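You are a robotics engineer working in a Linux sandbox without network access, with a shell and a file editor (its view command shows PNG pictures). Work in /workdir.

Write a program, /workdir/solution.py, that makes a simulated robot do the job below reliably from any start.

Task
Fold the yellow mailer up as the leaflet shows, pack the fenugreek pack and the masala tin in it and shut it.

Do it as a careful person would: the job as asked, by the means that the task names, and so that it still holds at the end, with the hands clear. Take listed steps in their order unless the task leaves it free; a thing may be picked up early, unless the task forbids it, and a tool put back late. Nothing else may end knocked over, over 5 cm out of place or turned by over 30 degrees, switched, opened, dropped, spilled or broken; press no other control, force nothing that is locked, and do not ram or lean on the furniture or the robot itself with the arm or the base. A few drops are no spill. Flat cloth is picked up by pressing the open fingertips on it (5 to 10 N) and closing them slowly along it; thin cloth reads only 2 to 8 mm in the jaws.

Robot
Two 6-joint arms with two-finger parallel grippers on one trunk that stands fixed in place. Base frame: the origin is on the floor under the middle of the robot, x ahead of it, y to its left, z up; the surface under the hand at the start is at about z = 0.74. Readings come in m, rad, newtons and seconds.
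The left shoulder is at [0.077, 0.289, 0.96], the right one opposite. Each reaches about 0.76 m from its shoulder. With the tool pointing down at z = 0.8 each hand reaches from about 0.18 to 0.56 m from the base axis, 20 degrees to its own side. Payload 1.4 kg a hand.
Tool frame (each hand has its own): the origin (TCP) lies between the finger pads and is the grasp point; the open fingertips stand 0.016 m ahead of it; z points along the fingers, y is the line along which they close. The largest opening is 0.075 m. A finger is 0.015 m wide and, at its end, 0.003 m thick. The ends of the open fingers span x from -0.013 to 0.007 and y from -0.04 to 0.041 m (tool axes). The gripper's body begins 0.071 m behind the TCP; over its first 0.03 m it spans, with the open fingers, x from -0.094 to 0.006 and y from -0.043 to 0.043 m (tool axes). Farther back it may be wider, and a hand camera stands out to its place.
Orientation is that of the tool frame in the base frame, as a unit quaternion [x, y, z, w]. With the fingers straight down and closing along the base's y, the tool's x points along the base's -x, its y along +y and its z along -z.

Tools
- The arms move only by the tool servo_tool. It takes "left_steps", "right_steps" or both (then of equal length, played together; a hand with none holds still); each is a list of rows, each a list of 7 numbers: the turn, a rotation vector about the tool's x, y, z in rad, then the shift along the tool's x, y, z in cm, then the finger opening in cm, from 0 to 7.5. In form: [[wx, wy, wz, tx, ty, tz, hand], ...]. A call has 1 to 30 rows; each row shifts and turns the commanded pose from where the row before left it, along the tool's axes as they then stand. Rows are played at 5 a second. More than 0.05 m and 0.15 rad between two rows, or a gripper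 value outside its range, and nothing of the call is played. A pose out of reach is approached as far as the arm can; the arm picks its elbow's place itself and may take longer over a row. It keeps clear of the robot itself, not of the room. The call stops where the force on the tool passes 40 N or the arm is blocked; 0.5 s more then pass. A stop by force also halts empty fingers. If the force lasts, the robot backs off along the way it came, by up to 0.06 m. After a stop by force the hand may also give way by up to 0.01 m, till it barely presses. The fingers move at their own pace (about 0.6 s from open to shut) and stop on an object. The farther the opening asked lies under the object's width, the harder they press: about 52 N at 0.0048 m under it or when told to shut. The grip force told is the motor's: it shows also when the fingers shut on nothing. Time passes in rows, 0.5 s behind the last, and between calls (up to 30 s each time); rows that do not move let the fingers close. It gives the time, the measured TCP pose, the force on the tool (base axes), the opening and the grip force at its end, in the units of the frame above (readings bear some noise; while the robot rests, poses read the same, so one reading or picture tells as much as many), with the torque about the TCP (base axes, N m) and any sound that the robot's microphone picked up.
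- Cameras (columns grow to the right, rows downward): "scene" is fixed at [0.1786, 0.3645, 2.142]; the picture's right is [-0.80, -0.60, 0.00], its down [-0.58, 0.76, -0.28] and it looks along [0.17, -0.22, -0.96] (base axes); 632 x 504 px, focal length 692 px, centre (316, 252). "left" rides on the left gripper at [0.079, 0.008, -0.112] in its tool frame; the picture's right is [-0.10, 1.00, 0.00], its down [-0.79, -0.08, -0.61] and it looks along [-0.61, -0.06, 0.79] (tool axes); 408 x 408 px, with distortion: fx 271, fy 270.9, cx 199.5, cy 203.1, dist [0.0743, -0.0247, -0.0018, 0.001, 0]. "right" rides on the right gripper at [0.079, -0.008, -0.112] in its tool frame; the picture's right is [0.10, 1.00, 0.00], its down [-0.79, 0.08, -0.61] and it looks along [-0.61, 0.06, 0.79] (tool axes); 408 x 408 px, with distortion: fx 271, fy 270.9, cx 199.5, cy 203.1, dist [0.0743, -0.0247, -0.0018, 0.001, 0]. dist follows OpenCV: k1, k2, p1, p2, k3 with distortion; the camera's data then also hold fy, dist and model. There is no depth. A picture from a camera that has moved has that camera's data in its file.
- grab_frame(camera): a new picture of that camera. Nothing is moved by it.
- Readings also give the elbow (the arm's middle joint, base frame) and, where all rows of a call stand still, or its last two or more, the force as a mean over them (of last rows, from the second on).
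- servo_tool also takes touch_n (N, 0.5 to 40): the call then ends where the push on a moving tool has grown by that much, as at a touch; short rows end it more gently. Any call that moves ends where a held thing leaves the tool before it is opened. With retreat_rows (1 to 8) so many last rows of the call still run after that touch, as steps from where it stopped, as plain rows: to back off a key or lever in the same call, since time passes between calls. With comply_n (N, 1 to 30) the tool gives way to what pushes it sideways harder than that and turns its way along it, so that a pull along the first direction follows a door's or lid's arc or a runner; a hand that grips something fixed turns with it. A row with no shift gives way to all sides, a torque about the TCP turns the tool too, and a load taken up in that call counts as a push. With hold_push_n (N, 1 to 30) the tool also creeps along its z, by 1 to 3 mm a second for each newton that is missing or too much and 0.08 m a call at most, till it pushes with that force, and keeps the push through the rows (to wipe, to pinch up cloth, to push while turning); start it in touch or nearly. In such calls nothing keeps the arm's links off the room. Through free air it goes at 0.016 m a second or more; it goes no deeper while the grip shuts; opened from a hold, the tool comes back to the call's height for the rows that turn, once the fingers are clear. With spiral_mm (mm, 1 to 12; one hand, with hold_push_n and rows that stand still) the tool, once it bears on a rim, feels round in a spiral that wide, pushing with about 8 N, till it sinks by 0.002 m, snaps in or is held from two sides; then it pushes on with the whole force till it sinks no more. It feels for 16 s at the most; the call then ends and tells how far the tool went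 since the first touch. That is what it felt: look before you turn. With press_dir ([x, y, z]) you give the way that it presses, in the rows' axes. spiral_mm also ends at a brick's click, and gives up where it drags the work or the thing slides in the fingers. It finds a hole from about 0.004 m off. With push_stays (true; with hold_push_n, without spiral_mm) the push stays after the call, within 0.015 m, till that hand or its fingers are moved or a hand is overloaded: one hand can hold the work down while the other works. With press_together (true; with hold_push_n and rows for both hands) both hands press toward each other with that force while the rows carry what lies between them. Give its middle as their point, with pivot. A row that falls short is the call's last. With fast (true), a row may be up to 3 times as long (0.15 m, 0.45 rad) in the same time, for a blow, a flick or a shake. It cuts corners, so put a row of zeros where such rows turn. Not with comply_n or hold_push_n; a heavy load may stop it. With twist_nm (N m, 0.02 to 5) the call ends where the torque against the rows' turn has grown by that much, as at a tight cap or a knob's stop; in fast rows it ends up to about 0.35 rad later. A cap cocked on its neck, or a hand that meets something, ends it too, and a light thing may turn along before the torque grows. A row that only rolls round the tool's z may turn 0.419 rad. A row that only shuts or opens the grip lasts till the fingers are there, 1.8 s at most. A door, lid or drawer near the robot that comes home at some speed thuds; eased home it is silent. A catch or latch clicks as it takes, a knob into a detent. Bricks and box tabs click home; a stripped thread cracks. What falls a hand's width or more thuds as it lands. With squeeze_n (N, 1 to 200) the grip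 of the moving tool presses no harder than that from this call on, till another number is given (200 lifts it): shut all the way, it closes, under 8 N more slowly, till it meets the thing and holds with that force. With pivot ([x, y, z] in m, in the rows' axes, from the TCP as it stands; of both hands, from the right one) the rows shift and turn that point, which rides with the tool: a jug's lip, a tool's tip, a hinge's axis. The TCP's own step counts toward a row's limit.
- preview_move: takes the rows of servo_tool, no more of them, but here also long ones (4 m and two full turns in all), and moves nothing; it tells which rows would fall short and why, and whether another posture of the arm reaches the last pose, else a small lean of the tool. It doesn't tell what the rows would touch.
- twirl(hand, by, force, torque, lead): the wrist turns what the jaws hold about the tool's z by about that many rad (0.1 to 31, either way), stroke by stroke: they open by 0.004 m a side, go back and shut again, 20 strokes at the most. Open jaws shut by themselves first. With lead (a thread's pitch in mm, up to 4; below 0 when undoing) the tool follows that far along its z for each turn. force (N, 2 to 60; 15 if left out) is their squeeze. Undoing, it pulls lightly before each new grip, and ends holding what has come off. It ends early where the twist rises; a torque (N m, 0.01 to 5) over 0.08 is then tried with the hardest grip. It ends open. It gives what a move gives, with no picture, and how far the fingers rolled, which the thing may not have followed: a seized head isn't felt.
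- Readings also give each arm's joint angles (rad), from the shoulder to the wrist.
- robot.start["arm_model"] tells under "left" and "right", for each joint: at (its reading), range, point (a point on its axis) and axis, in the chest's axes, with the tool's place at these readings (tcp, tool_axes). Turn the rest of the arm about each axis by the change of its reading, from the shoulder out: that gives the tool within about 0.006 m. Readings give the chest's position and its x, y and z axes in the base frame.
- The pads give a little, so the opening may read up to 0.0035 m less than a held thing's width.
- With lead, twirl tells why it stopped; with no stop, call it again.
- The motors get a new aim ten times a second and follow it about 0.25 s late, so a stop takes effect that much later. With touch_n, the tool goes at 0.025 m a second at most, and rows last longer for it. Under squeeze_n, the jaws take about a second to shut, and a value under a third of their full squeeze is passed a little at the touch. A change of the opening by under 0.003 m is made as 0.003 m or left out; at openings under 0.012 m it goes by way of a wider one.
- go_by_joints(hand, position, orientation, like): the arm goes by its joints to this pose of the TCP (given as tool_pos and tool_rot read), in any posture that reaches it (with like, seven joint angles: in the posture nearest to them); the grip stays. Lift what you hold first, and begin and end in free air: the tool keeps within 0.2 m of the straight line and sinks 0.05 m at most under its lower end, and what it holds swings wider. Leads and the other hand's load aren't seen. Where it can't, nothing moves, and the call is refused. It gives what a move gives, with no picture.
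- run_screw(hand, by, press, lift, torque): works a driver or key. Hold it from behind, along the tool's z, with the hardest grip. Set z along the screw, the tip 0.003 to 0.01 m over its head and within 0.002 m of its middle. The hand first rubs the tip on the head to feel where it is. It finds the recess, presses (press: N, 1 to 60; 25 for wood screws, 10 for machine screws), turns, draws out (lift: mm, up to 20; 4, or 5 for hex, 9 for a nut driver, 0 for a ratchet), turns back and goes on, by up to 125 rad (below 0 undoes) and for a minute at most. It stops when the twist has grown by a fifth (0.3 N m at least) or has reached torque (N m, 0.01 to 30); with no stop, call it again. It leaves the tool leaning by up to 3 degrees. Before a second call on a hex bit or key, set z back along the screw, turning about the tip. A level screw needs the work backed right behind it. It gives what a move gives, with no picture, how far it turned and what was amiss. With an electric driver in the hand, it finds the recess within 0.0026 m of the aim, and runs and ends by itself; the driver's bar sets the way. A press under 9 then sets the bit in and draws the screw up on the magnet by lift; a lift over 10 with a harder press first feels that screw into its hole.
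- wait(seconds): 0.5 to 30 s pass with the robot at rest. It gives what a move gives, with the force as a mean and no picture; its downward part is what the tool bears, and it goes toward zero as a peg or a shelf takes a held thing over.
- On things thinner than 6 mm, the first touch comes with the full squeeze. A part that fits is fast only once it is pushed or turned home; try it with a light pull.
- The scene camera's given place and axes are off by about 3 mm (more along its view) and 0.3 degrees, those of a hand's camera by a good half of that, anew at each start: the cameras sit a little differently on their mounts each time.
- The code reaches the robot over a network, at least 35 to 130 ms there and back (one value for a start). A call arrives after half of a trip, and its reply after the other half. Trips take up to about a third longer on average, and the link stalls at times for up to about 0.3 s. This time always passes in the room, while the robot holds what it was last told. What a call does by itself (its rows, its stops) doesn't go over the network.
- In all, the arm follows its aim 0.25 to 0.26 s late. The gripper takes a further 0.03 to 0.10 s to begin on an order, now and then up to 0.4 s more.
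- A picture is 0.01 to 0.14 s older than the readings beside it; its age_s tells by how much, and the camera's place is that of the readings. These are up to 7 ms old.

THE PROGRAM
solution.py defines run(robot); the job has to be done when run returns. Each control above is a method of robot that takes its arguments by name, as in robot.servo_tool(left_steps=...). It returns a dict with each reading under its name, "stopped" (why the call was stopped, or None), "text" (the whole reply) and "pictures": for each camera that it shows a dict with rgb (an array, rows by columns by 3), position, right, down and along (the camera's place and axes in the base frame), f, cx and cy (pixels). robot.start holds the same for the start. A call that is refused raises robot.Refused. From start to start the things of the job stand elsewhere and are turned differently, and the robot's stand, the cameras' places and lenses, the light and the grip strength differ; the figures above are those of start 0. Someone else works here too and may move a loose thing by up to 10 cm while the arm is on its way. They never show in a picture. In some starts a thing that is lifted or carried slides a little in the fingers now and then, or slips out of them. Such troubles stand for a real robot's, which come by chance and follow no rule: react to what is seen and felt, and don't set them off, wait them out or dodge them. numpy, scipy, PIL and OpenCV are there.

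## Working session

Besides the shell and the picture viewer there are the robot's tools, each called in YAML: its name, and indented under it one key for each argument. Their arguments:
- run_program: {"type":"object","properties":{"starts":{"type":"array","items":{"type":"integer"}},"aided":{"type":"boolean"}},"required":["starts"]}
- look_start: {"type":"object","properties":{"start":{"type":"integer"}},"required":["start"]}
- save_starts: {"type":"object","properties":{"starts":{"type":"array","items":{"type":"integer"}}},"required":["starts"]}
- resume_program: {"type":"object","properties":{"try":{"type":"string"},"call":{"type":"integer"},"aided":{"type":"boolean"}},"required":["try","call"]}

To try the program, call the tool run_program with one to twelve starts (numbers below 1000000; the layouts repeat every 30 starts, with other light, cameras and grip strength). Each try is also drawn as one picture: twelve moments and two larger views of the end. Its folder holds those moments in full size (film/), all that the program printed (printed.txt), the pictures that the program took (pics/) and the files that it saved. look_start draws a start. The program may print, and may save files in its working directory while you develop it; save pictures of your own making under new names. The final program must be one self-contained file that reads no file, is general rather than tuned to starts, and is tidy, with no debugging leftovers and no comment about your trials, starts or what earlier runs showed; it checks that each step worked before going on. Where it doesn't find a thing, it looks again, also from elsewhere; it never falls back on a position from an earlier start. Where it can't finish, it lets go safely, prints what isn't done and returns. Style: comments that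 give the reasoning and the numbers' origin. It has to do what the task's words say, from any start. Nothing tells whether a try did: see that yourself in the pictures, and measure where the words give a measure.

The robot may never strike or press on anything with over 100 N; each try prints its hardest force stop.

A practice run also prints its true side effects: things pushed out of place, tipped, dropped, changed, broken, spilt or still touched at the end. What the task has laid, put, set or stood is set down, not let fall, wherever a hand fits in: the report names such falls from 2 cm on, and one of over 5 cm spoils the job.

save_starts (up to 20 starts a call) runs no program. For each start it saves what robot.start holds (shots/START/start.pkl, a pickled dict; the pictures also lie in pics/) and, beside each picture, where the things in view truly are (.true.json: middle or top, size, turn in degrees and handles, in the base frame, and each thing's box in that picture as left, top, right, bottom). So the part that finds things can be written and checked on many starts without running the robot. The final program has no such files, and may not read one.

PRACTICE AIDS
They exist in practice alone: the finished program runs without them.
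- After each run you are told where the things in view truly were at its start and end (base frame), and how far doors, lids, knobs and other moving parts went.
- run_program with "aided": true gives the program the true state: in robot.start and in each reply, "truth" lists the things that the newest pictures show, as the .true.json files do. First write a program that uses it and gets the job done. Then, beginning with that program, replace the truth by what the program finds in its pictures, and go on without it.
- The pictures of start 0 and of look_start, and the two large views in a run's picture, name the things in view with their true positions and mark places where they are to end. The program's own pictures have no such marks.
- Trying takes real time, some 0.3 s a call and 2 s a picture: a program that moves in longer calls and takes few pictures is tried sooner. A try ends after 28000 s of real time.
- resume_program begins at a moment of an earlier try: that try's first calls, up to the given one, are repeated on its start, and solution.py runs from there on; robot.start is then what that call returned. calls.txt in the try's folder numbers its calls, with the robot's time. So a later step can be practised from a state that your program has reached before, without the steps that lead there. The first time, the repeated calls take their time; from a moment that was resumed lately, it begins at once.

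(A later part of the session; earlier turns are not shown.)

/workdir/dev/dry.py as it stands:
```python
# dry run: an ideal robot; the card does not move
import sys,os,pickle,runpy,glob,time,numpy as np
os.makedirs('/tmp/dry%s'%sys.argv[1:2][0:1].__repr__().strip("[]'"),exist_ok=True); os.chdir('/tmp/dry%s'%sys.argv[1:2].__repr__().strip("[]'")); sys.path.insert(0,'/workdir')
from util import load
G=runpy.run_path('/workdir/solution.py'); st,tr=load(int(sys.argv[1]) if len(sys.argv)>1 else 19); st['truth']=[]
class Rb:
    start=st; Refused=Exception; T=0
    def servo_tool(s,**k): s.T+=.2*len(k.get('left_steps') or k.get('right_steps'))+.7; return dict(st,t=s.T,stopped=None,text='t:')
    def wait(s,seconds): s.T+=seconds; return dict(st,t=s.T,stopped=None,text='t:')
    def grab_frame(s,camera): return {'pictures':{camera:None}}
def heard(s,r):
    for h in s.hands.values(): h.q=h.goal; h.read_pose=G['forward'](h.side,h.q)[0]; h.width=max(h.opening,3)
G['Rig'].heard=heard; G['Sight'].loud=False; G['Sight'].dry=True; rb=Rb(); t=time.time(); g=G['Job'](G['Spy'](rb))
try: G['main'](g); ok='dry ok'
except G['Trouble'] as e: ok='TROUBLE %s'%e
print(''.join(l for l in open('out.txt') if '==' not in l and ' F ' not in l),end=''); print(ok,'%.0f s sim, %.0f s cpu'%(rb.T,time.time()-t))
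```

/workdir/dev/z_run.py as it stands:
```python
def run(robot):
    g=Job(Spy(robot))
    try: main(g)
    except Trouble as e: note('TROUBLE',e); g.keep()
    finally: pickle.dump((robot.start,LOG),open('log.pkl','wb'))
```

```bash
cd /workdir; ls; wc -l src/* dev/*; cat mk.sh; cat src/a_geometry.py
```

```text
dev
mk.sh
o.sh
pics
runs
shots
solution.py
src
start0
util.py
v
    284 src/a_geometry.py
    287 src/b_ways.py
    202 src/c_motion.py
    338 src/d_sight.py
    306 src/e_job.py
      0 dev/__pycache__
     39 dev/base0.py
     96 dev/card.py
     97 dev/d_aid.py
     16 dev/dry.py
     26 dev/e1.py
      9 dev/e2.py
     20 dev/e3.py
     42 dev/feas.py
     30 dev/fitc.py
     24 dev/fitc2.py
     13 dev/fitc3.py
     14 dev/fitk.py
    140 dev/geo.py
     36 dev/kin0.py
     26 dev/lab.py
     14 dev/lay.py
     19 dev/ov.py
     28 dev/prim.py
     67 dev/rig1.py
     93 dev/rig2.py
    110 dev/rig3.py
    159 dev/rig4.py
    170 dev/rig5.py
     23 dev/show.py
      6 dev/t.py
     11 dev/top.py
     59 dev/vis0.py
     18 dev/x.py
      5 dev/z_run.py
   2827 total
cd /workdir; cat src/a_*.py src/b_*.py src/c_*.py src/d_*.py dev/d_aid.py src/e_*.py dev/z_run.py dev/x.py > solution.py; python3 dev/dry.py "$@" 2>&1 | grep -v '^ *[~^]' | tail -n ${N:-14}
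import cv2
import numpy as np
from scipy.linalg import block_diag
from scipy.optimize import least_squares
from scipy.sparse.csgraph import dijkstra
from scipy.spatial import cKDTree
from scipy.spatial.transform import Rotation

LEFT, RIGHT = 'left', 'right'
SIDES = (LEFT, RIGHT)
X, Y, Z = np.eye(3)
TABLE = 740.0
HALF = 1.5


# ---------------------------------------------------------------- frames
def unit(v):
    v = np.asarray(v, float)
    return v / np.maximum(np.linalg.norm(v, axis=-1, keepdims=True), 1e-12)


def cos(degrees):
    return np.cos(np.radians(degrees))


def sin(degrees):
    return np.sin(np.radians(degrees))


def frame(axes=np.eye(3), origin=(0, 0, 0)):
    axes, origin = np.asarray(axes, float), np.asarray(origin, float)
    pose = np.zeros(np.broadcast_shapes(axes.shape[:-2], origin.shape[:-1]) + (4, 4))
    pose[..., :3, :3], pose[..., :3, 3], pose[..., 3, 3] = axes, origin, 1
    return pose


def shift(by):
    return frame(origin=by)


def spin(axis, radians):
    """Rotation matrices about one unit axis."""
    k = np.cross(np.eye(3), axis)
    a = np.asarray(radians, float)[..., None, None]
    return np.eye(3) + np.sin(a) * k + (1 - np.cos(a)) * (k @ k)


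def turn(axis, degrees, about=(0, 0, 0)):
    return shift(about) @ frame(spin(axis, np.radians(degrees))) @ shift(-np.asarray(about, float))


def from_rotvec(v):
    return spin(unit(v), np.linalg.norm(v))


def to_rotvec(axes):
    return Rotation.from_matrix(axes).as_rotvec()


def moved(pose, points):
    points = np.asarray(points, float)
    if points.ndim == 1:
        return pose[..., :3, :3] @ points + pose[..., :3, 3]
    return points @ np.swapaxes(pose[..., :3, :3], -1, -2) + pose[..., None, :3, 3]


def inverse(pose):
    back = np.swapaxes(pose[..., :3, :3], -1, -2)
    return frame(back, -(back @ pose[..., :3, 3:])[..., 0])


def lying(x, y, yaw):
    """Frame of something that lies on the table, at the middle of the card's thickness."""
    x, y, yaw = np.broadcast_arrays(x, y, yaw)
    return frame(spin(Z, np.radians(yaw)), np.stack([x, y, np.full(x.shape, TABLE + HALF)], -1))


def place_of(pose):
    return np.array([pose[0, 3], pose[1, 3], np.degrees(np.arctan2(pose[1, 0], pose[0, 0]))])


# ---------------------------------------------------------------- the arms
ROOT = {LEFT: np.array([60., 300, 960]), RIGHT: np.array([60., -300, 960])}
LINKS = np.array([(20, 0, 0), (0, 0, 264), (-60, 0, 245), (0, 0, 74.)])
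WRIST = np.array([-44, 0, -166.3])
MOTOR = np.array([-66., 0, 0])
LOW = np.array([-2.58, -1.536, 0.35, -1.536, -1.536, -2.06])
HIGH = np.array([2.58, 2.06, 3.054, 1.536, 1.536, 2.06])
STIFFNESS = np.array([80, 80, 80, 10, 10, 10.])


def joints_of(side, reading):
    q, sign = reading[side + '_joint angles'], 1 if side == RIGHT else -1
    return np.array([sign * q[0], q[1], q[3], q[4], sign * (q[5] - np.pi / 2), sign * q[6]])


def forward(side, q):
    """Tool pose and the five points shoulder, elbow, forearm's end, wrist, wrist motor."""
    heading = spin(Z, q[..., 0])
    points = [ROOT[side] + heading @ LINKS[0]]
    for i in (1, 2, 3):
        axes = heading @ spin(Y, q[..., 1:i + 1].sum(-1))
        points.append(points[-1] + axes @ LINKS[i])
    points.append(points[-1] + axes @ MOTOR)
    axes = axes @ spin(X, q[..., 4]) @ spin(Z, q[..., 5])
    return frame(axes, points[3] - axes @ WRIST), np.stack(points, -2)


def backward(side, pose):
    """Joint angles for tool poses, and how far (rad) they stay inside the joints' ranges."""
    x, y, z = np.moveaxis(moved(pose, WRIST) - ROOT[side], -1, 0)
    heading = np.arctan2(y, x)
    m = spin(Z, -heading) @ pose[..., :3, :3]
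    dip = np.arctan2(m[..., 0, 2], m[..., 2, 2]) % (2 * np.pi)
    out, up = np.hypot(x, y) - LINKS[0, 0] - LINKS[3, 2] * np.sin(dip), z - LINKS[3, 2] * np.cos(dip)
    upper, fore = np.linalg.norm(LINKS[1:3], axis=1)
    bend = np.arccos(np.clip((out ** 2 + up ** 2 - upper ** 2 - fore ** 2) / (2 * upper * fore), -1, 1))
    shoulder = np.arctan2(out, up) - np.arctan2(fore * np.sin(bend), upper + fore * np.cos(bend))
    elbow = bend - np.arctan2(LINKS[2, 0], LINKS[2, 2])
    q = np.stack([heading, shoulder, elbow, dip - shoulder - elbow, -np.arcsin(np.clip(m[..., 1, 2], -1, 1)),
                  np.arctan2(m[..., 1, 0], m[..., 1, 1])], -1)
    return q, np.minimum(q - LOW, HIGH - q).min(-1)


def levers(side, q, point):
    """Motion (m per rad) of a point of the tool for each joint."""
    pose, at = forward(side, q)
    heading = spin(Z, q[0])
    axes = [Z] + [heading[:, 1]] * 3 + [(heading @ spin(Y, q[1:4].sum()))[:, 0], pose[:3, 2]]
    return np.cross(axes, moved(pose, point) - np.vstack([ROOT[side], at[:4], at[3]])) / 1000


def softness(side, q):
    """How far (degrees per N) the hand tips over when its fingertips press down."""
    pose, at = forward(side, q)
    arms = (moved(pose, TIP)[..., None, :] - at) @ spin(Z, q[..., 0])
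    ahead = (arms[..., :3, 0] / STIFFNESS[1:4]).sum(-1)
    aside = arms[..., 3, 1] * np.cos(q[..., 1:4].sum(-1)) / STIFFNESS[4]
    return np.degrees(np.hypot(ahead, aside) / 1000)


# ---------------------------------------------------------------- the hand's shape
TIP = np.array([2., 0, 16])
FINGER = np.array([(-60, -80, 24), (-43, -46, 17), (-19, -30, 7.5), (4, -13, 3.5), (16, -2, 3.)])
FINGER_BACK = 7.0
LINK = 42
BLOCKS = np.array([[(-94, -45, -101), (8, 45, -60)], [(68, -24, -136), (100, 24, -104)],
                   [(-14, -8, -130), (70, 8, -115)], [(-76, -32, -198), (-12, 32, -100)]], float)
BONES = np.array([np.interp(np.r_[0:1:6j, 1.2:2:6j, 2.33:4:6j], range(5), one) for one in np.eye(5)]).T


def lattice(low, high, step):
    axes = [np.linspace(a, b, int(np.ceil((b - a) / step)) + 1) for a, b in zip(low, high)]
    return np.stack(np.meshgrid(*axes), -1).reshape(-1, len(axes))


CORNERS = np.vstack([lattice(a, b, 999) for a, b in BLOCKS])
BULK = np.vstack([lattice(a, b, 34) for a, b in BLOCKS])


def finger_points(opening):
    return np.array([(x, s * (opening / 2 + y), z) for s in (1, -1) for z, edge, thick in FINGER
                     for x in (edge, FINGER_BACK) for y in (0, thick)])


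HULL = np.vstack([CORNERS, finger_points(50)[1::2]])


def finger_gap(points, opening):
    """Distance of points (tool axes) from the fingers, never overrated."""
    x, y, z = np.moveaxis(points, -1, 0)
    out = abs(y) - opening / 2
    edge, thick = np.interp(z, FINGER[:, 0], FINGER[:, 1]), np.interp(z, FINGER[:, 0], FINGER[:, 2])
    return np.maximum.reduce([z - FINGER[-1, 0], FINGER[0, 0] - z, x - FINGER_BACK, 0.75 * (edge - x),
                              -out, out - thick])


def body_gap(points):
    x, y, z = np.moveaxis(points, -1, 0)
    return np.minimum.reduce([np.maximum(np.maximum(abs(x - c[0]) - h[0], abs(y - c[1]) - h[1]), abs(z - c[2]) - h[2])
                              for c, h in zip(BLOCKS.mean(1), (BLOCKS[:, 1] - BLOCKS[:, 0]) / 2)])


def bones(points):
    """Points along upper arm (6), forearm (6), wrist (3) and wrist motor (3)."""
    return BONES @ points


def trunk_gap(pose):
    """Room between the hand and the zone in front of the trunk where the robot refuses to go."""
    at = moved(pose, CORNERS)
    return np.maximum(at[..., 0] - np.interp(at[..., 2], (890, 1030), (160, 105)), abs(at[..., 1]) - 520).min(-1)


# ---------------------------------------------------------------- the blank
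def mirrored(half):
    return half + [(-u, v) for u, v in half[::-1]]


def blank():
    """name: (parent, point on the crease, direction away from the crease, outline)."""
    panels = {'floor': (None, None, None, mirrored([(103.2, -61.5), (103.2, 61.5)])),
              'front wall': ('floor', (0, -61.5), (0, -1), mirrored([(100, -61.5), (100, -124.5)])),
              'back wall': ('floor', (0, 61.5), (0, 1), mirrored([(100, 61.5), (100, 125)])),
              'lid': ('back wall', (0, 125), (0, 1), mirrored([(92, 125), (92, 243)])),
              'flap': ('lid', (0, 243), (0, 1), mirrored([(87, 243), (87, 280), (81, 294), (67, 300)]))}
    ear = [(100, 66), (153, 66), (157, 70), (157, 106), (133, 119), (100, 122)]
    for side, s in ((LEFT, -1), (RIGHT, 1)):
        for name, parent, outline in (
                ('front ear', 'front wall', [(u, -v) for u, v in ear]),
                ('back ear', 'back wall', ear),
                ('outer wall', 'floor', [(103.2, -61.5), (166.3, -61.5), (166.3, 61.5), (103.2, 61.5)]),
                ('wall top', side + ' outer wall', [(166.3, -58.5), (173, -58.5), (173, 58.5), (166.3, 58.5)]),
                ('inner wall', side + ' wall top', [(173, -58.5), (235, -56), (235, 56), (173, 58.5)]),
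                ('wing', 'lid', [(92, 125), (110, 135), (130, 156), (146, 180), (146, 217), (92, 236)])):
            panels[side + ' ' + name] = (parent, (s * outline[0][0], 0), (s, 0), [(s * u, v) for u, v in outline])
    return panels


def anticlockwise(outline):
    p = np.array(outline, float)
    q = np.roll(p, -1, 0)
    return p if (p[:, 0] * q[:, 1] - p[:, 1] * q[:, 0]).sum() > 0 else p[::-1]


PANELS = blank()
NAMES = list(PANELS)
INDEX = {name: i for i, name in enumerate(NAMES)}
OUTLINE = {name: anticlockwise(panel[3]) for name, panel in PANELS.items()}
OUTWARD = {name: unit(np.roll(p, -1, 0) - p)[:, ::-1] * (1, -1) for name, p in OUTLINE.items()}


def flat(p):
    p = np.asarray(p, float)
    return np.concatenate([p, np.zeros(p.shape[:-1] + (1,))], -1)


def crease(name):
    """A point on a panel's crease, the direction away from it and the axis it folds up about."""
    point, out = flat(PANELS[name][1]), flat(PANELS[name][2])
    return point, out, np.cross(out, Z)


def outside(name, p):
    """How far points of the flat blank lie outside a panel (below 0: inside)."""
    return (p[..., :2] @ OUTWARD[name].T - (OUTWARD[name] * OUTLINE[name]).sum(1)).max(-1)


def folded(angles):
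    """Every panel's frame in the floor's."""
    poses = [np.eye(4)]
    for name in NAMES[1:]:
        point, _, axis = crease(name)
        poses.append(poses[INDEX[PANELS[name][0]]] @ turn(axis, angles.get(name, 0), point))
    return np.array(poses)


def rim(outline, step):
    """Points along an outline and its outward normals there."""
    points, normals = [], []
    for a, b in zip(outline, np.roll(outline, -1, 0)):
        count = int(np.ceil(np.linalg.norm(b - a) / step))
        points += [a + (b - a) * (i + 0.5) / count for i in range(count)]
        normals += [unit(b - a)[::-1] * (1, -1)] * count
    return flat(points), flat(normals)


def dots(name):
    inner = lattice(OUTLINE[name].min(0), OUTLINE[name].max(0), 15)
    return np.vstack([flat(OUTLINE[name]), rim(OUTLINE[name], 8)[0], flat(inner[outside(name, inner) < -5])])


DOTS = np.vstack([dots(name) for name in NAMES])
DOT_PANEL = np.concatenate([np.full(len(dots(name)), i) for i, name in enumerate(NAMES)])


def carried(poses, panels, points):
    return (poses[panels, :3, :3] @ points[..., None])[..., 0] + poses[panels, :3, 3]


def cloud(angles):
    return carried(folded(angles), DOT_PANEL, DOTS)

wc: dev/__pycache__: Is a directory
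```

```bash
cd /workdir; cat src/b_ways.py
```

```text
# ---------------------------------------------------------------- ways of using a hand on the box
class Trouble(Exception):
    """A step went wrong in a way that looking again and retrying may mend."""


class Ways:
    """Alternatives for one hand.  Each is a few key poses in the floor's frame, one for each stage; a stage is
    (angles of the creases, jaw opening, panels that the fingers may touch)."""

    def __init__(self, options, stages, press=0):
        self.stages, self.press = stages, press
        poses = np.array([o[0] for o in options]).reshape(max(len(options), 1), -1, 4, 4)
        room = np.min(moved(poses, CORNERS)[..., 2], axis=(1, 2), initial=99) - 6
        clouds = [cloud(stage[0]) for stage in stages]
        for i, (points, (_, opening, touching)) in enumerate(zip(clouds, stages) if options else ()):
            live = np.flatnonzero(room > 1)
            raised = points[:, 2] > 2
            free = ~np.isin(DOT_PANEL[raised], [INDEX[name] for name in touching])
            for part in np.array_split(live, len(live) // 100 + 1):
                local = moved(inverse(poses[part, i % poses.shape[1]]), points[raised]).astype(np.float32)
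                gap = np.minimum(body_gap(local).min(-1, initial=99) - 3,
                                 finger_gap(local[:, free], opening).min(-1, initial=99))
                room[part] = np.minimum(room[part], gap - HALF)
        keep = np.flatnonzero(room[:len(options)] > 1)
        if not len(keep):
            raise Trouble('the card leaves no room for the hand')
        self.poses, self.room = poses[keep], room[keep]
        self.merit = np.minimum(self.room, 12) / 12 - np.array([options[i][1] for i in keep])
        self.details = [options[i][2] for i in keep]
        self.trees = [cKDTree(points) for points in (clouds if poses.shape[1] > 1 else [np.vstack(clouds)])]

    def reach(self, side, box, spare, some=slice(None)):
        """Scores and joint angles of the ways with the box there, and which of them this arm can follow."""
        poses = box @ self.poses[some]
        q, margin = backward(side, poses)
        margin = np.minimum(margin, 0.08 + trunk_gap(poses) / 120).min(-1, initial=9)
        score = self.merit[some] + np.minimum(margin, 0.35) / 0.35
        if self.press:
            score -= np.maximum(softness(side, q[:, 0]) * self.press - 8, 0) / 10
        return score, q, np.flatnonzero((margin > spare) & (abs(np.diff(q, axis=1)).max((1, 2), initial=0) < 1.7))

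    def hope(self, side, box):
        """A quick guess at the best score, from a sample of the ways."""
        score, _, good = self.reach(side, box, 0.13, np.argsort(-self.merit)[::len(self.merit) // 100 + 1])
        return score[good].max(initial=-9)

    def ranked(self, side, box, ground, spare):
        """(score, index, joints) of the ways that this arm can follow with its links clear of the card, best first."""
        score, q, good = self.reach(side, box, spare)
        if self.press:
            good = good[moved(box @ self.poses[good, 0], TIP)[:, 0] > ground.edge + 15]
        good = good[np.argsort(-score[good])[:100]]
        good = good[ground.above(moved(box @ self.poses[good], HULL)).min((1, 2)) > 3]
        links = moved(inverse(box), bones(forward(side, q[good])[1])[..., 8:, :])
        gap = np.min([tree.query(links[:, i], distance_upper_bound=LINK + 20)[0].min(-1)
                      for i, tree in enumerate(self.trees)], 0) - LINK
        score[good] -= np.maximum(20 - gap, 0) / 40
        return [(score[i], i, q[i]) for i in sorted(good[gap > 0], key=lambda i: -score[i])]


def pointing(along, across, tip):
    """Tool pose with the fingers along one direction, closing along another, the fingertip at a point."""
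    return frame(np.array([np.cross(across, along), across, along]).T, tip) @ shift(-TIP)


def upright(heading, aside, ahead, tip=(0, 0, 0)):
    """Fingers down with the camera toward heading, then the wrist leaned toward +v (ahead) and +u (aside)."""
    lean = spin(Y, np.radians(aside)) @ spin(X, np.radians(-ahead))
    return pointing(lean @ -Z, lean @ (sin(heading), -cos(heading), 0), tip)


LEANS = [(a, b) for a in (-45, -30, -15, 0, 15, 30, 45) for b in (-40, -25, -10, 5, 20) if np.hypot(a, b) < 53]


def blend(a, b, part):
    return {name: a.get(name, 0) * (1 - part) + b.get(name, 0) * part for name in {*a, *b}}


def between(path, part):
    """The creases' angles some part of the way along a list of states."""
    i = min(int(part * (len(path) - 1)), len(path) - 2)
    return blend(path[i], path[i + 1], part * (len(path) - 1) - i)


class Bite:
    """Open jaws across a crease that lies flat: the inner fingertip pins the card at the crease, the outer one
    bears on the free edge, and tilting the hand about the inner one levers the panel up."""

    def __init__(self, name, along, camera, lean, width, risen):
        point, self.out, axis = crease(name)
        self.point, self.camera, self.lean = point + abs(axis) * along, axis * camera, lean
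        self.edge = width * cos(risen)
        self.inset = np.clip(68 - self.edge, -3, 6 + risen / 3)
        self.opening = min(75, self.edge + self.inset + 7)
        self.inward = -np.sign(self.pose(0, 0)[:3, 1] @ self.out)

    def pose(self, tilt, height, opening=None, inset=None):
        up = Z * cos(tilt) - self.out * sin(tilt)
        along = -up * cos(self.lean) - self.camera * sin(self.lean)
        across = np.cross(along, self.camera * cos(self.lean) - up * sin(self.lean))
        inner = self.point - self.out * (self.inset if inset is None else inset) + Z * height
        return pointing(along, across, inner + across * np.sign(across @ self.out) * (opening or self.opening) / 2)


def bite_ways(name, angles, places, width, touching):
    risen, options = angles.get(name, 0), []
    for along in places:
        for camera in (1, -1):
            for lean in (-22, -11, 0, 12, 24, 34):
                bite = Bite(name, along, camera, lean, width, risen)
                shut = bite.edge + bite.inset
                poses = [bite.pose(-2, 1), bite.pose(20, 2, shut), bite.pose(42, 2, shut)]
                options.append((poses, abs(lean - 12) / 60, bite))
    return Ways(options, [(angles, bite.opening, touching)] + [({**angles, name: risen + more}, shut, touching)
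                                                     for more in (20, 42)], 16)


def grasps(name, depth):
    """Tool poses on the flat blank that pinch a panel about depth deep, across any stretch of its free edge."""
    for angle in range(0, 360, 15):
        along = np.array([cos(angle), sin(angle), 0])
        for point, normal in zip(*rim(OUTLINE[name], 16)):
            tip = point + along * depth
            before = point - np.outer((3, 12, 25), along)
            if normal @ along < -0.7 and outside(name, tip) < -12 and \
                    all((outside(other, before) > 1).all() for other in NAMES):
                for across in (Z, -Z):
                    yield pointing(along, across, tip), 0.5 * (1 + normal @ along)


def pinch_ways(name, path, entry=None, also=(), extra=None):
    """Pinch a panel and carry it through a list of states.  With entry, the open jaws come in as they would for that
    state, and shutting them bends the panel there from the first state."""
    i = INDEX[name]
    start = entry or path[0]
    parts = np.linspace(0, 1, 5)
    states = [between([start] + path[1:], part) for part in parts]
    frames = np.array([folded(state)[i] for state in states])
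    first = folded(path[0])[i]
    options = []
    for grasp, cost in grasps(name, 22):
        near = frames[0] @ grasp
        near[:3, 3] += moved(first @ grasp, TIP - 10 * Z) - moved(near, TIP - 10 * Z)
        poses = [near @ shift(-40 * Z), near, *(frames @ grasp)]
        options.append((poses, cost + (extra(grasp) if extra else 0), grasp))
    return Ways(options, [(path[0], 44, also)] * 2 + [(state, 3, (name, *also)) for state in states])


def hold_ways(path, spots):
    """One shut hand presses the blank on the table, at one of these (u, v, cost)."""
    poses = [(upright(heading, *lean), np.hypot(*lean) / 150) for heading in range(0, 360, 30) for lean in LEANS]
    options = [([shift((u, v, HALF)) @ pose], cost + more, None)
               for u, v, cost in spots for pose, more in poses]
    return Ways(options, [(between(path, part), 0, ()) for part in np.linspace(1, 0, 11)], 16)


def grip_ways(path):
    """One hand holds the box by its front wall, which it keeps upright."""
    first, *rest = [{**state, 'front wall': 90} for state in path]
    return pinch_ways('front wall', [path[0], *rest], first)


FINGER_EDGES = np.array([(x, y, z) for z in np.arange(16, -40, -2.)
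                         for x in (np.interp(z, FINGER[:, 0], FINGER[:, 1]), FINGER_BACK)
                         for y in (0, np.interp(z, FINGER[:, 0], FINGER[:, 2]))])
SHUT_EDGES = np.vstack([FINGER_EDGES, FINGER_EDGES * (1, -1, 1)])


def behind(name, panel, spot, hand, edges=SHUT_EDGES):
    """The hand, turned as given, with its fingertip at a spot of a panel and then drawn back till it only just
    touches the panel's underside."""
    pose = shift(moved(panel, flat(spot))) @ hand
    local = moved(inverse(panel) @ pose, edges)
    depth = np.where(outside(name, local) < 0, local[..., 2], 0).max(-1) + HALF
    return shift(-depth[..., None] * panel[:3, 2]) @ pose


def pushing(name, path, spot, hand, sway, part):
    """Pose some part of the way through a push; the hand sways by (aside, ahead) degrees over the whole of it."""
    first, later = np.array(spot[0]), np.array(spot[-1])
    hand = turn(Y, sway[0] * part) @ turn(X, -sway[1] * part) @ hand
    return behind(name, folded(between(path, part))[INDEX[name]], first + (later - first) * min(4 * part, 1), hand)


def push_ways(name, path, spots, touching=(), sways=((0, 0),), leans=LEANS):
    """Shut fingers push a panel through a list of states.  spots: (u, v) where they bear at first, and later."""
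    parts = np.linspace(0, 1, 7)
    states = [between(path, part) for part in parts]
    panels = np.array([folded(state)[INDEX[name]] for state in states])
    hands = np.array([upright(heading, *lean) for heading in range(0, 360, 30) for lean in leans])
    options = []
    for spot in spots:
        for sway in sways:
            poses = np.stack([pushing(name, path, spot, hands, sway, part) for part in parts], 1)
            # Fingers that have to move along their own length towards the wrist would only slide off the edge.
            slip = -(poses[..., :3, 2] * panels[:, :3, 2]).sum(-1).min(1)
            # Where the shaft bears on the panel's edge instead of the tip on its face, the push has other levers.
            aloof = -moved(inverse(panels) @ poses, TIP)[:, :3, 2].min(1)
            cost = (1 + poses[..., 2, 2].mean(1)) / 2 + np.maximum(slip - 0.3, 0) + np.maximum(aloof - 8, 0) / 12
            clear = shift(-10 * panels[0, :3, 2]) @ poses[:, :1]
            poses = np.concatenate([clear @ shift(-45 * Z), clear, poses], 1)
            good = (slip < 0.9) & (moved(poses, TIP)[..., 2].min(1) > 2)
            options += [(poses[i], cost[i] + np.hypot(*sway) / 300, (spot, hands[i], sway)) for i in np.flatnonzero(good)]
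    return Ways(options, [(path[0], 0, ()), (path[0], 0, (name,))] + [(state, 0, (name, *touching)) for state in states])


class Roll:
    """The inner fingertip takes a side wall from the table up, over the top and down inside the box.  On the way
    the jaws open, so that the outer fingertip backs the outer wall, and at the end they squeeze the double wall."""
    # outer wall; both creases of the wall top together; the inner and the outer fingertip's distance along their
    # panels; how far the jaws have opened towards the outer wall
    KEYS = np.array([(0, 0, 50, 50, 0), (30, 55, 40, 36, 0.6), (60, 60, 38, 40, 1), (88, 64, 38, 48, 1),
                     (88, 92, 40, 44, 1), (88, 122, 42, 36, 1), (88, 152, 42, 27, 1), (90, 180, 42, 21, 1)], float)

    def __init__(self, side, angles, along, heading, ahead):
        self.side, self.angles, self.along, self.heading, self.ahead = side, angles, along, heading, ahead
        self.sign = 1 if side == RIGHT else -1
        outer, top = angles.get(side + ' outer wall', 0), sum(angles.get(side + part, 0) for part in (' wall top', ' inner wall'))
        self.keys = self.KEYS[np.searchsorted(self.KEYS[1:3, 0], outer + 12):].copy()
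        # The inner wall has to stay bent beyond its rest, or the fingertip has no hold on it.
        self.keys[:, 1] = np.maximum(self.keys[:, 1], top + 20)
        self.keys[0, :2] = outer, top

    def at(self, step):
        """Pose, opening and state at a key, or between two."""
        outer, top, reach, low, share = (np.interp(step, range(len(self.keys)), column) for column in self.keys.T)
        # The narrow wall top follows late: the inner wall's crease has been broken before and is the softer one.
        late = np.interp(top, (0, 62, 140, 180), (0, 11, 14, 90))
        wall, name = self.side + ' outer wall', self.side + ' inner wall'
        state = {**self.angles, wall: outer, self.side + ' wall top': late, name: top - late}
        panels, spot = folded(state), (self.sign * (173 + reach), self.along)
        span = moved(panels[INDEX[wall]], (self.sign * (103.2 + low), self.along, -HALF)) \
            - moved(panels[INDEX[name]], (*spot, -HALF))
        lean = min(48, np.degrees(np.arctan2(-span[2], self.sign * span[0]))) if share else 48
        hand = upright(self.heading, self.sign * lean, self.ahead)
        opening = share * min(72, np.linalg.norm(span))
        inner = np.array([1, -np.sign(hand[0, 1] * self.sign), 1])
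        gap = Y * inner * opening / 2
        return behind(name, panels[INDEX[name]], spot, hand @ shift(-gap), FINGER_EDGES * inner + gap), opening, state


def roll_ways(side, angles):
    options, touching = [], [side + part for part in (' inner wall', ' wall top', ' outer wall', ' front ear', ' back ear')]
    for along in (-24, -12, 0, 12, 24):
        for heading in (90, -90):
            for ahead in (-35, -25, -15, -5, 5):
                roll = Roll(side, angles, along, heading, ahead)
                keys = [roll.at(i) for i in range(len(roll.keys))]
                options.append(([keys[0][0] @ shift(-40 * Z)] + [key[0] for key in keys], abs(along) / 60 + abs(ahead) / 100, roll))
    return Ways(options, [(angles, keys[0][1], touching)] + [(state, opening, touching) for _, opening, state in keys])


def arms_gap(side, q, other_q):
    """Room between two arms, for all their postures.  The robot refuses to bring its links' axes within 125 mm."""
    pose, points = forward(side, q)
    other_pose, other_points = forward(other(side), other_q)
    girth = np.repeat((56, 38), (15, 3))
    links = (np.linalg.norm(bones(points)[..., None, :] - bones(other_points), axis=-1) - girth[:, None] - girth).min((-1, -2))
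    local = moved(inverse(pose), moved(other_pose, np.vstack([BULK, finger_points(0), finger_points(60)])))
    hands = np.minimum(body_gap(local), finger_gap(local, 0)).min(-1) - 10
    return np.minimum(links, hands)


def other(side):
    return LEFT if side == RIGHT else RIGHT


def choose(box, ground, work, hold=None, spare=0.08):
    """Best (score, side, way of working, way of holding) with the box there, or None."""
    best = None
    for side in SIDES:
        workers = work.ranked(side, box, ground, spare)
        holders = hold.ranked(other(side), box, ground, spare) if hold and workers else []
        for score, i, q in workers[:8]:
            j = None
            if hold:
                if not holders:
                    break
                held = np.array([h[2][-1] for h in holders[:100]])
                gaps = np.min([arms_gap(other(side), held, at) for at in q], 0)
                total = np.array([h[0] for h in holders[:100]]) + np.minimum(gaps, 40) / 40 - 99 * (gaps < 13)
                score, j = score + total.max() - 3, holders[total.argmax()][1]
            if score > -50 and (best is None or score > best[0]):
                best = (score, side, i, j)
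    return best
```

```bash
cd /workdir; cat src/c_motion.py
```

```text
# ---------------------------------------------------------------- moving the arms
FRICTION = np.array([7, 21, 16, 12, 15, 14]) / 1000
SWEEP = np.array([350, 350, 300, 200, 170, 90])
NO_FORCE = np.zeros(3)


def joint_distance(a, b):
    return np.linalg.norm((a - b) * SWEEP, axis=-1)


class Hand:
    """One arm.  goal: the joint angles it should rest at; aim: those it is told, which lie beyond the goal by the
    joints' friction and by the give that makes the wanted force."""

    def __init__(self, side, reading):
        self.side, self.opening = side, reading[side + '_gripper_width'] * 1000
        self.twist, self.offset = np.eye(3), np.zeros(3)
        self.seat, self.seats = np.zeros(3), []
        self.read(reading)
        self.restart()

    def read(self, reading):
        self.q = joints_of(self.side, reading)
        self.width = reading[self.side + '_gripper_width'] * 1000
        self.force = np.array(reading[self.side + '_ft_force'])
        self.read_pose = frame(Rotation.from_quat(reading[self.side + '_tool_rot']).as_matrix(),
                               np.array(reading[self.side + '_tool_pos']) * 1000)

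    def restart(self):
        self.aim, self.goal, self.give = self.q, self.q, np.zeros(6)

    def true(self, pose):
        return frame(self.twist @ pose[..., :3, :3], pose[..., :3, 3] + self.offset)

    def pose(self):
        return self.true(self.read_pose)

    def joints_for(self, pose):
        return backward(self.side, frame(self.twist.T @ pose[:3, :3], pose[:3, 3] - self.offset))

    def track(self, stops, point, step, swing):
        """(joints, opening, give) row by row; the tool's point goes straight from stop to stop."""
        pose, opening, give, out = self.true(forward(self.side, self.goal)[0]), self.opening, self.give, []
        for target, wanted, force in stops:
            wanted = opening if wanted is None else wanted
            a, b = moved(pose, point), moved(target, point)
            rotvec = to_rotvec(pose[:3, :3].T @ target[:3, :3])
            low = moved(target, finger_points(wanted))[:, 2].min() < TABLE + 15
            count = int(np.ceil(max(np.linalg.norm(b - a) / step, np.linalg.norm(rotvec) / swing,
                                    low * (a - b)[2] / 8, 1)))
            for part in np.arange(1, count + 1) / count:
                q, margin = self.joints_for(frame(pose[:3, :3] @ from_rotvec(rotvec * part), a + (b - a) * part)
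                                            @ shift(-np.asarray(point)))
                if margin < -0.02:
                    raise Trouble(f'the {self.side} arm does not reach there')
                share = min(1, 14 / (softness(self.side, q) * np.linalg.norm(force) + 1e-6))
                out.append((q, opening + (wanted - opening) * part,
                            give * (1 - part) + levers(self.side, q, point) @ force * share / STIFFNESS * part))
            pose, opening, give = target, wanted, out[-1][2]
        return out

    def rows(self, track):
        """A joint that moves is led by its friction; the lead builds up within the first few mrad."""
        rows = []
        for q, opening, give in track:
            lead = self.aim - self.goal - self.give
            lead = np.clip(lead + 8 * (q + give - self.goal - self.give),
                           np.minimum(lead, -FRICTION), np.maximum(lead, FRICTION))
            self.goal, self.give, self.opening = q, give, opening
            rows += self.rows_to(q + give + lead)
        return rows

    def rows_to(self, aim):
        aim = np.clip(aim, LOW + 0.004, HIGH - 0.004)
        start, end = forward(self.side, self.aim)[0], forward(self.side, aim)[0]
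        rotvec, way = to_rotvec(start[:3, :3].T @ end[:3, :3]), end[:3, 3] - start[:3, 3]
        count = int(np.ceil(max(np.linalg.norm(way) / 49, np.linalg.norm(rotvec) / 0.148, 1)))
        self.aim = aim
        return [[*map(float, rotvec / count), *map(float, way @ start[:3, :3] @ from_rotvec(rotvec * i / count) / count / 10),
                 float(np.clip(self.opening / 10, 0, 7.5))] for i in range(count)]


class Rig:
    """Both arms, and what is known of the things around them."""

    def __init__(self, robot):
        self.robot = robot
        self.hands = {side: Hand(side, robot.start) for side in SIDES}
        self.box, self.angles = np.eye(4), {}
        self.ground, self.eye, self.holds = None, None, {}
        self.random = np.random.default_rng(0)

    def heard(self, reply):
        for hand in self.hands.values():
            hand.read(reply)

    def play(self, hand, rows, hold=2, **options):
        rows = rows + [[0.] * 6 + [float(np.clip(hand.opening / 10, 0, 7.5))]] * hold
        for i in range(0, len(rows), 30):
            reply = self.robot.servo_tool(**{hand.side + '_steps': rows[i:i + 30]}, **options)
            self.heard(reply)
            if reply['stopped'] or 'out of reach' in reply['text']:
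                hand.restart()
                raise Trouble(f'the {hand.side} arm was stopped: {reply["stopped"]}')

    def move(self, hand, stops, point=TIP, step=30, swing=0.09, hold=2, **options):
        """stops: poses in the floor's frame, or (pose, opening), or (pose, opening, force in the floor's axes)."""
        stops = [(*stop, NO_FORCE)[:3] if isinstance(stop, tuple) else (stop, None, NO_FORCE) for stop in stops]
        stops = [(self.box @ pose, opening, self.box[:3, :3] @ force) for pose, opening, force in stops]
        self.play(hand, hand.rows(hand.track(stops, point, step, swing)), hold, **options)

    def wait(self, seconds):
        for part in np.diff(np.linspace(0, seconds, int(np.ceil(seconds / 30)) + 1)):
            self.heard(self.robot.wait(seconds=float(part)))

    def at(self, hand):
        return inverse(self.box) @ hand.pose()

    def settle(self, hand, within=1.5, point=TIP):
        """Take up what the joints lack of their goal; one that has to turn back first crosses its friction."""
        way = np.sign(hand.aim - hand.goal - hand.give)
        for _ in range(4):
            lack = hand.goal - hand.q
            if np.linalg.norm(lack @ levers(hand.side, hand.q, point)) * 1000 < within:
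                return
            lack *= abs(lack) > 0.0012
            back = (lack != 0) & (np.sign(lack) != way)
            way = np.where(lack != 0, np.sign(lack), way)
            self.play(hand, hand.rows_to(hand.aim + lack + back * way * FRICTION * 1.1), 1)

    def room(self, hand, q, things, opening):
        """Clearance (mm) of an arm in these postures from things, table, trunk and the other arm."""
        pose, points = forward(hand.side, q)
        pose = hand.true(pose)
        local = moved(inverse(pose), things).astype(np.float32)
        hull = moved(pose, np.vstack([CORNERS, finger_points(opening)]))
        lowest = np.minimum(hull[..., 2] - TABLE, self.ground.above(hull)).min(-1)
        links = cKDTree(things).query(bones(points)[..., 6:, :])[0].min(-1)
        return np.minimum.reduce([np.minimum(body_gap(local), finger_gap(local, opening)).min(-1), lowest,
                                  links - LINK, trunk_gap(pose) + 15, np.minimum(q - LOW, HIGH - q).min(-1) * 300,
                                  arms_gap(hand.side, q, self.hands[other(hand.side)].q)])

    def route(self, hand, end, opening):
        """Straight legs in joint space to a posture.  They may lead through postures that back off from either end
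        and through others drawn at random.  The room asked for grows from what there is at the ends to 20 mm."""
        things = moved(self.box, cloud(self.angles))
        things = np.vstack([things[things[:, 2] > TABLE + 4], (0, 0, 0)])
        ends = np.array([hand.goal, end])
        least = np.array([self.room(hand, ends[i], things, w) for i, w in enumerate((hand.opening, opening))])

        def roomy(q):
            far = joint_distance(q[:, None], ends)
            asked = np.minimum(20, (np.minimum(least * 0.7, least - 2) + 0.1 * far).min(-1))
            widths = np.interp(far[:, 0] / (far.sum(1) + 1e-6), (0.3, 0.7), (hand.opening, opening))
            return np.array([self.room(hand, one, things, w) for one, w in zip(q, widths)]) >= asked

        def free(a, b):
            q = np.linspace(a, b, int(joint_distance(a, b) / 20) + 3)[1:-1]
            return all(roomy(q[i::4]).all() for i in (2, 0, 1, 3) if len(q) > i)

        poses, nodes, known = forward(hand.side, ends)[0], ends, {}
        vias = backward(hand.side, np.concatenate([backed for far in (40, 80, 130) for backed in
                                                   (shift(far * Z) @ poses, poses @ shift(-far * Z))]))[0]
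        for spread in (50, 90, 130, 130):
            nodes = np.vstack([nodes, vias[roomy(vias)]])
            cost = joint_distance(nodes[:, None], nodes) + 60
            for _ in range(200):
                for (i, j), good in known.items():
                    cost[i, j] = cost[j, i] = cost[i, j] * good
                before = dijkstra(cost, indices=1, return_predecessors=True)[1]
                if before[0] < 0:
                    break
                way = [0]
                while way[-1] != 1:
                    way.append(before[way[-1]])
                for leg in zip(way, way[1:]):
                    if leg not in known:
                        known[leg] = free(*nodes[list(leg)])
                    if not known[leg]:
                        break
                else:
                    return nodes[way[1:]]
            a, b = nodes[self.random.integers(len(nodes), size=(2, 30))]
            vias = a + (b - a) * self.random.random((30, 1)) + self.random.normal(0, spread, (30, 6)) / SWEEP
        raise Trouble(f'no free way for the {hand.side} arm')

    def travel(self, hand, pose, opening, pace=1.0, squeeze=200):
        """Through free air to a pose in the base frame; the jaws change midway."""
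        end, margin = hand.joints_for(pose)
        if margin < 0:
            raise Trouble(f'the {hand.side} arm does not reach there')
        track, start = [], hand.goal
        for via in self.route(hand, end, opening):
            poses = forward(hand.side, np.linspace(start, via, 9))[0]
            count = max(np.linalg.norm(np.diff(poses[:, :3, 3], axis=0), axis=1).sum() / 42,
                        np.linalg.norm(np.diff(poses[:, :3, :3], axis=0), axis=(1, 2)).sum() / 0.18) / pace
            track += [*np.linspace(start, via, int(count) + 2)[1:], via]
            start = via
        widths = np.interp(np.linspace(0, 1, len(track)), (0.3, 0.7), (hand.opening, opening))
        self.play(hand, hand.rows([(q, w, np.zeros(6)) for q, w in zip(track, widths)]), 1, squeeze_n=squeeze)
```

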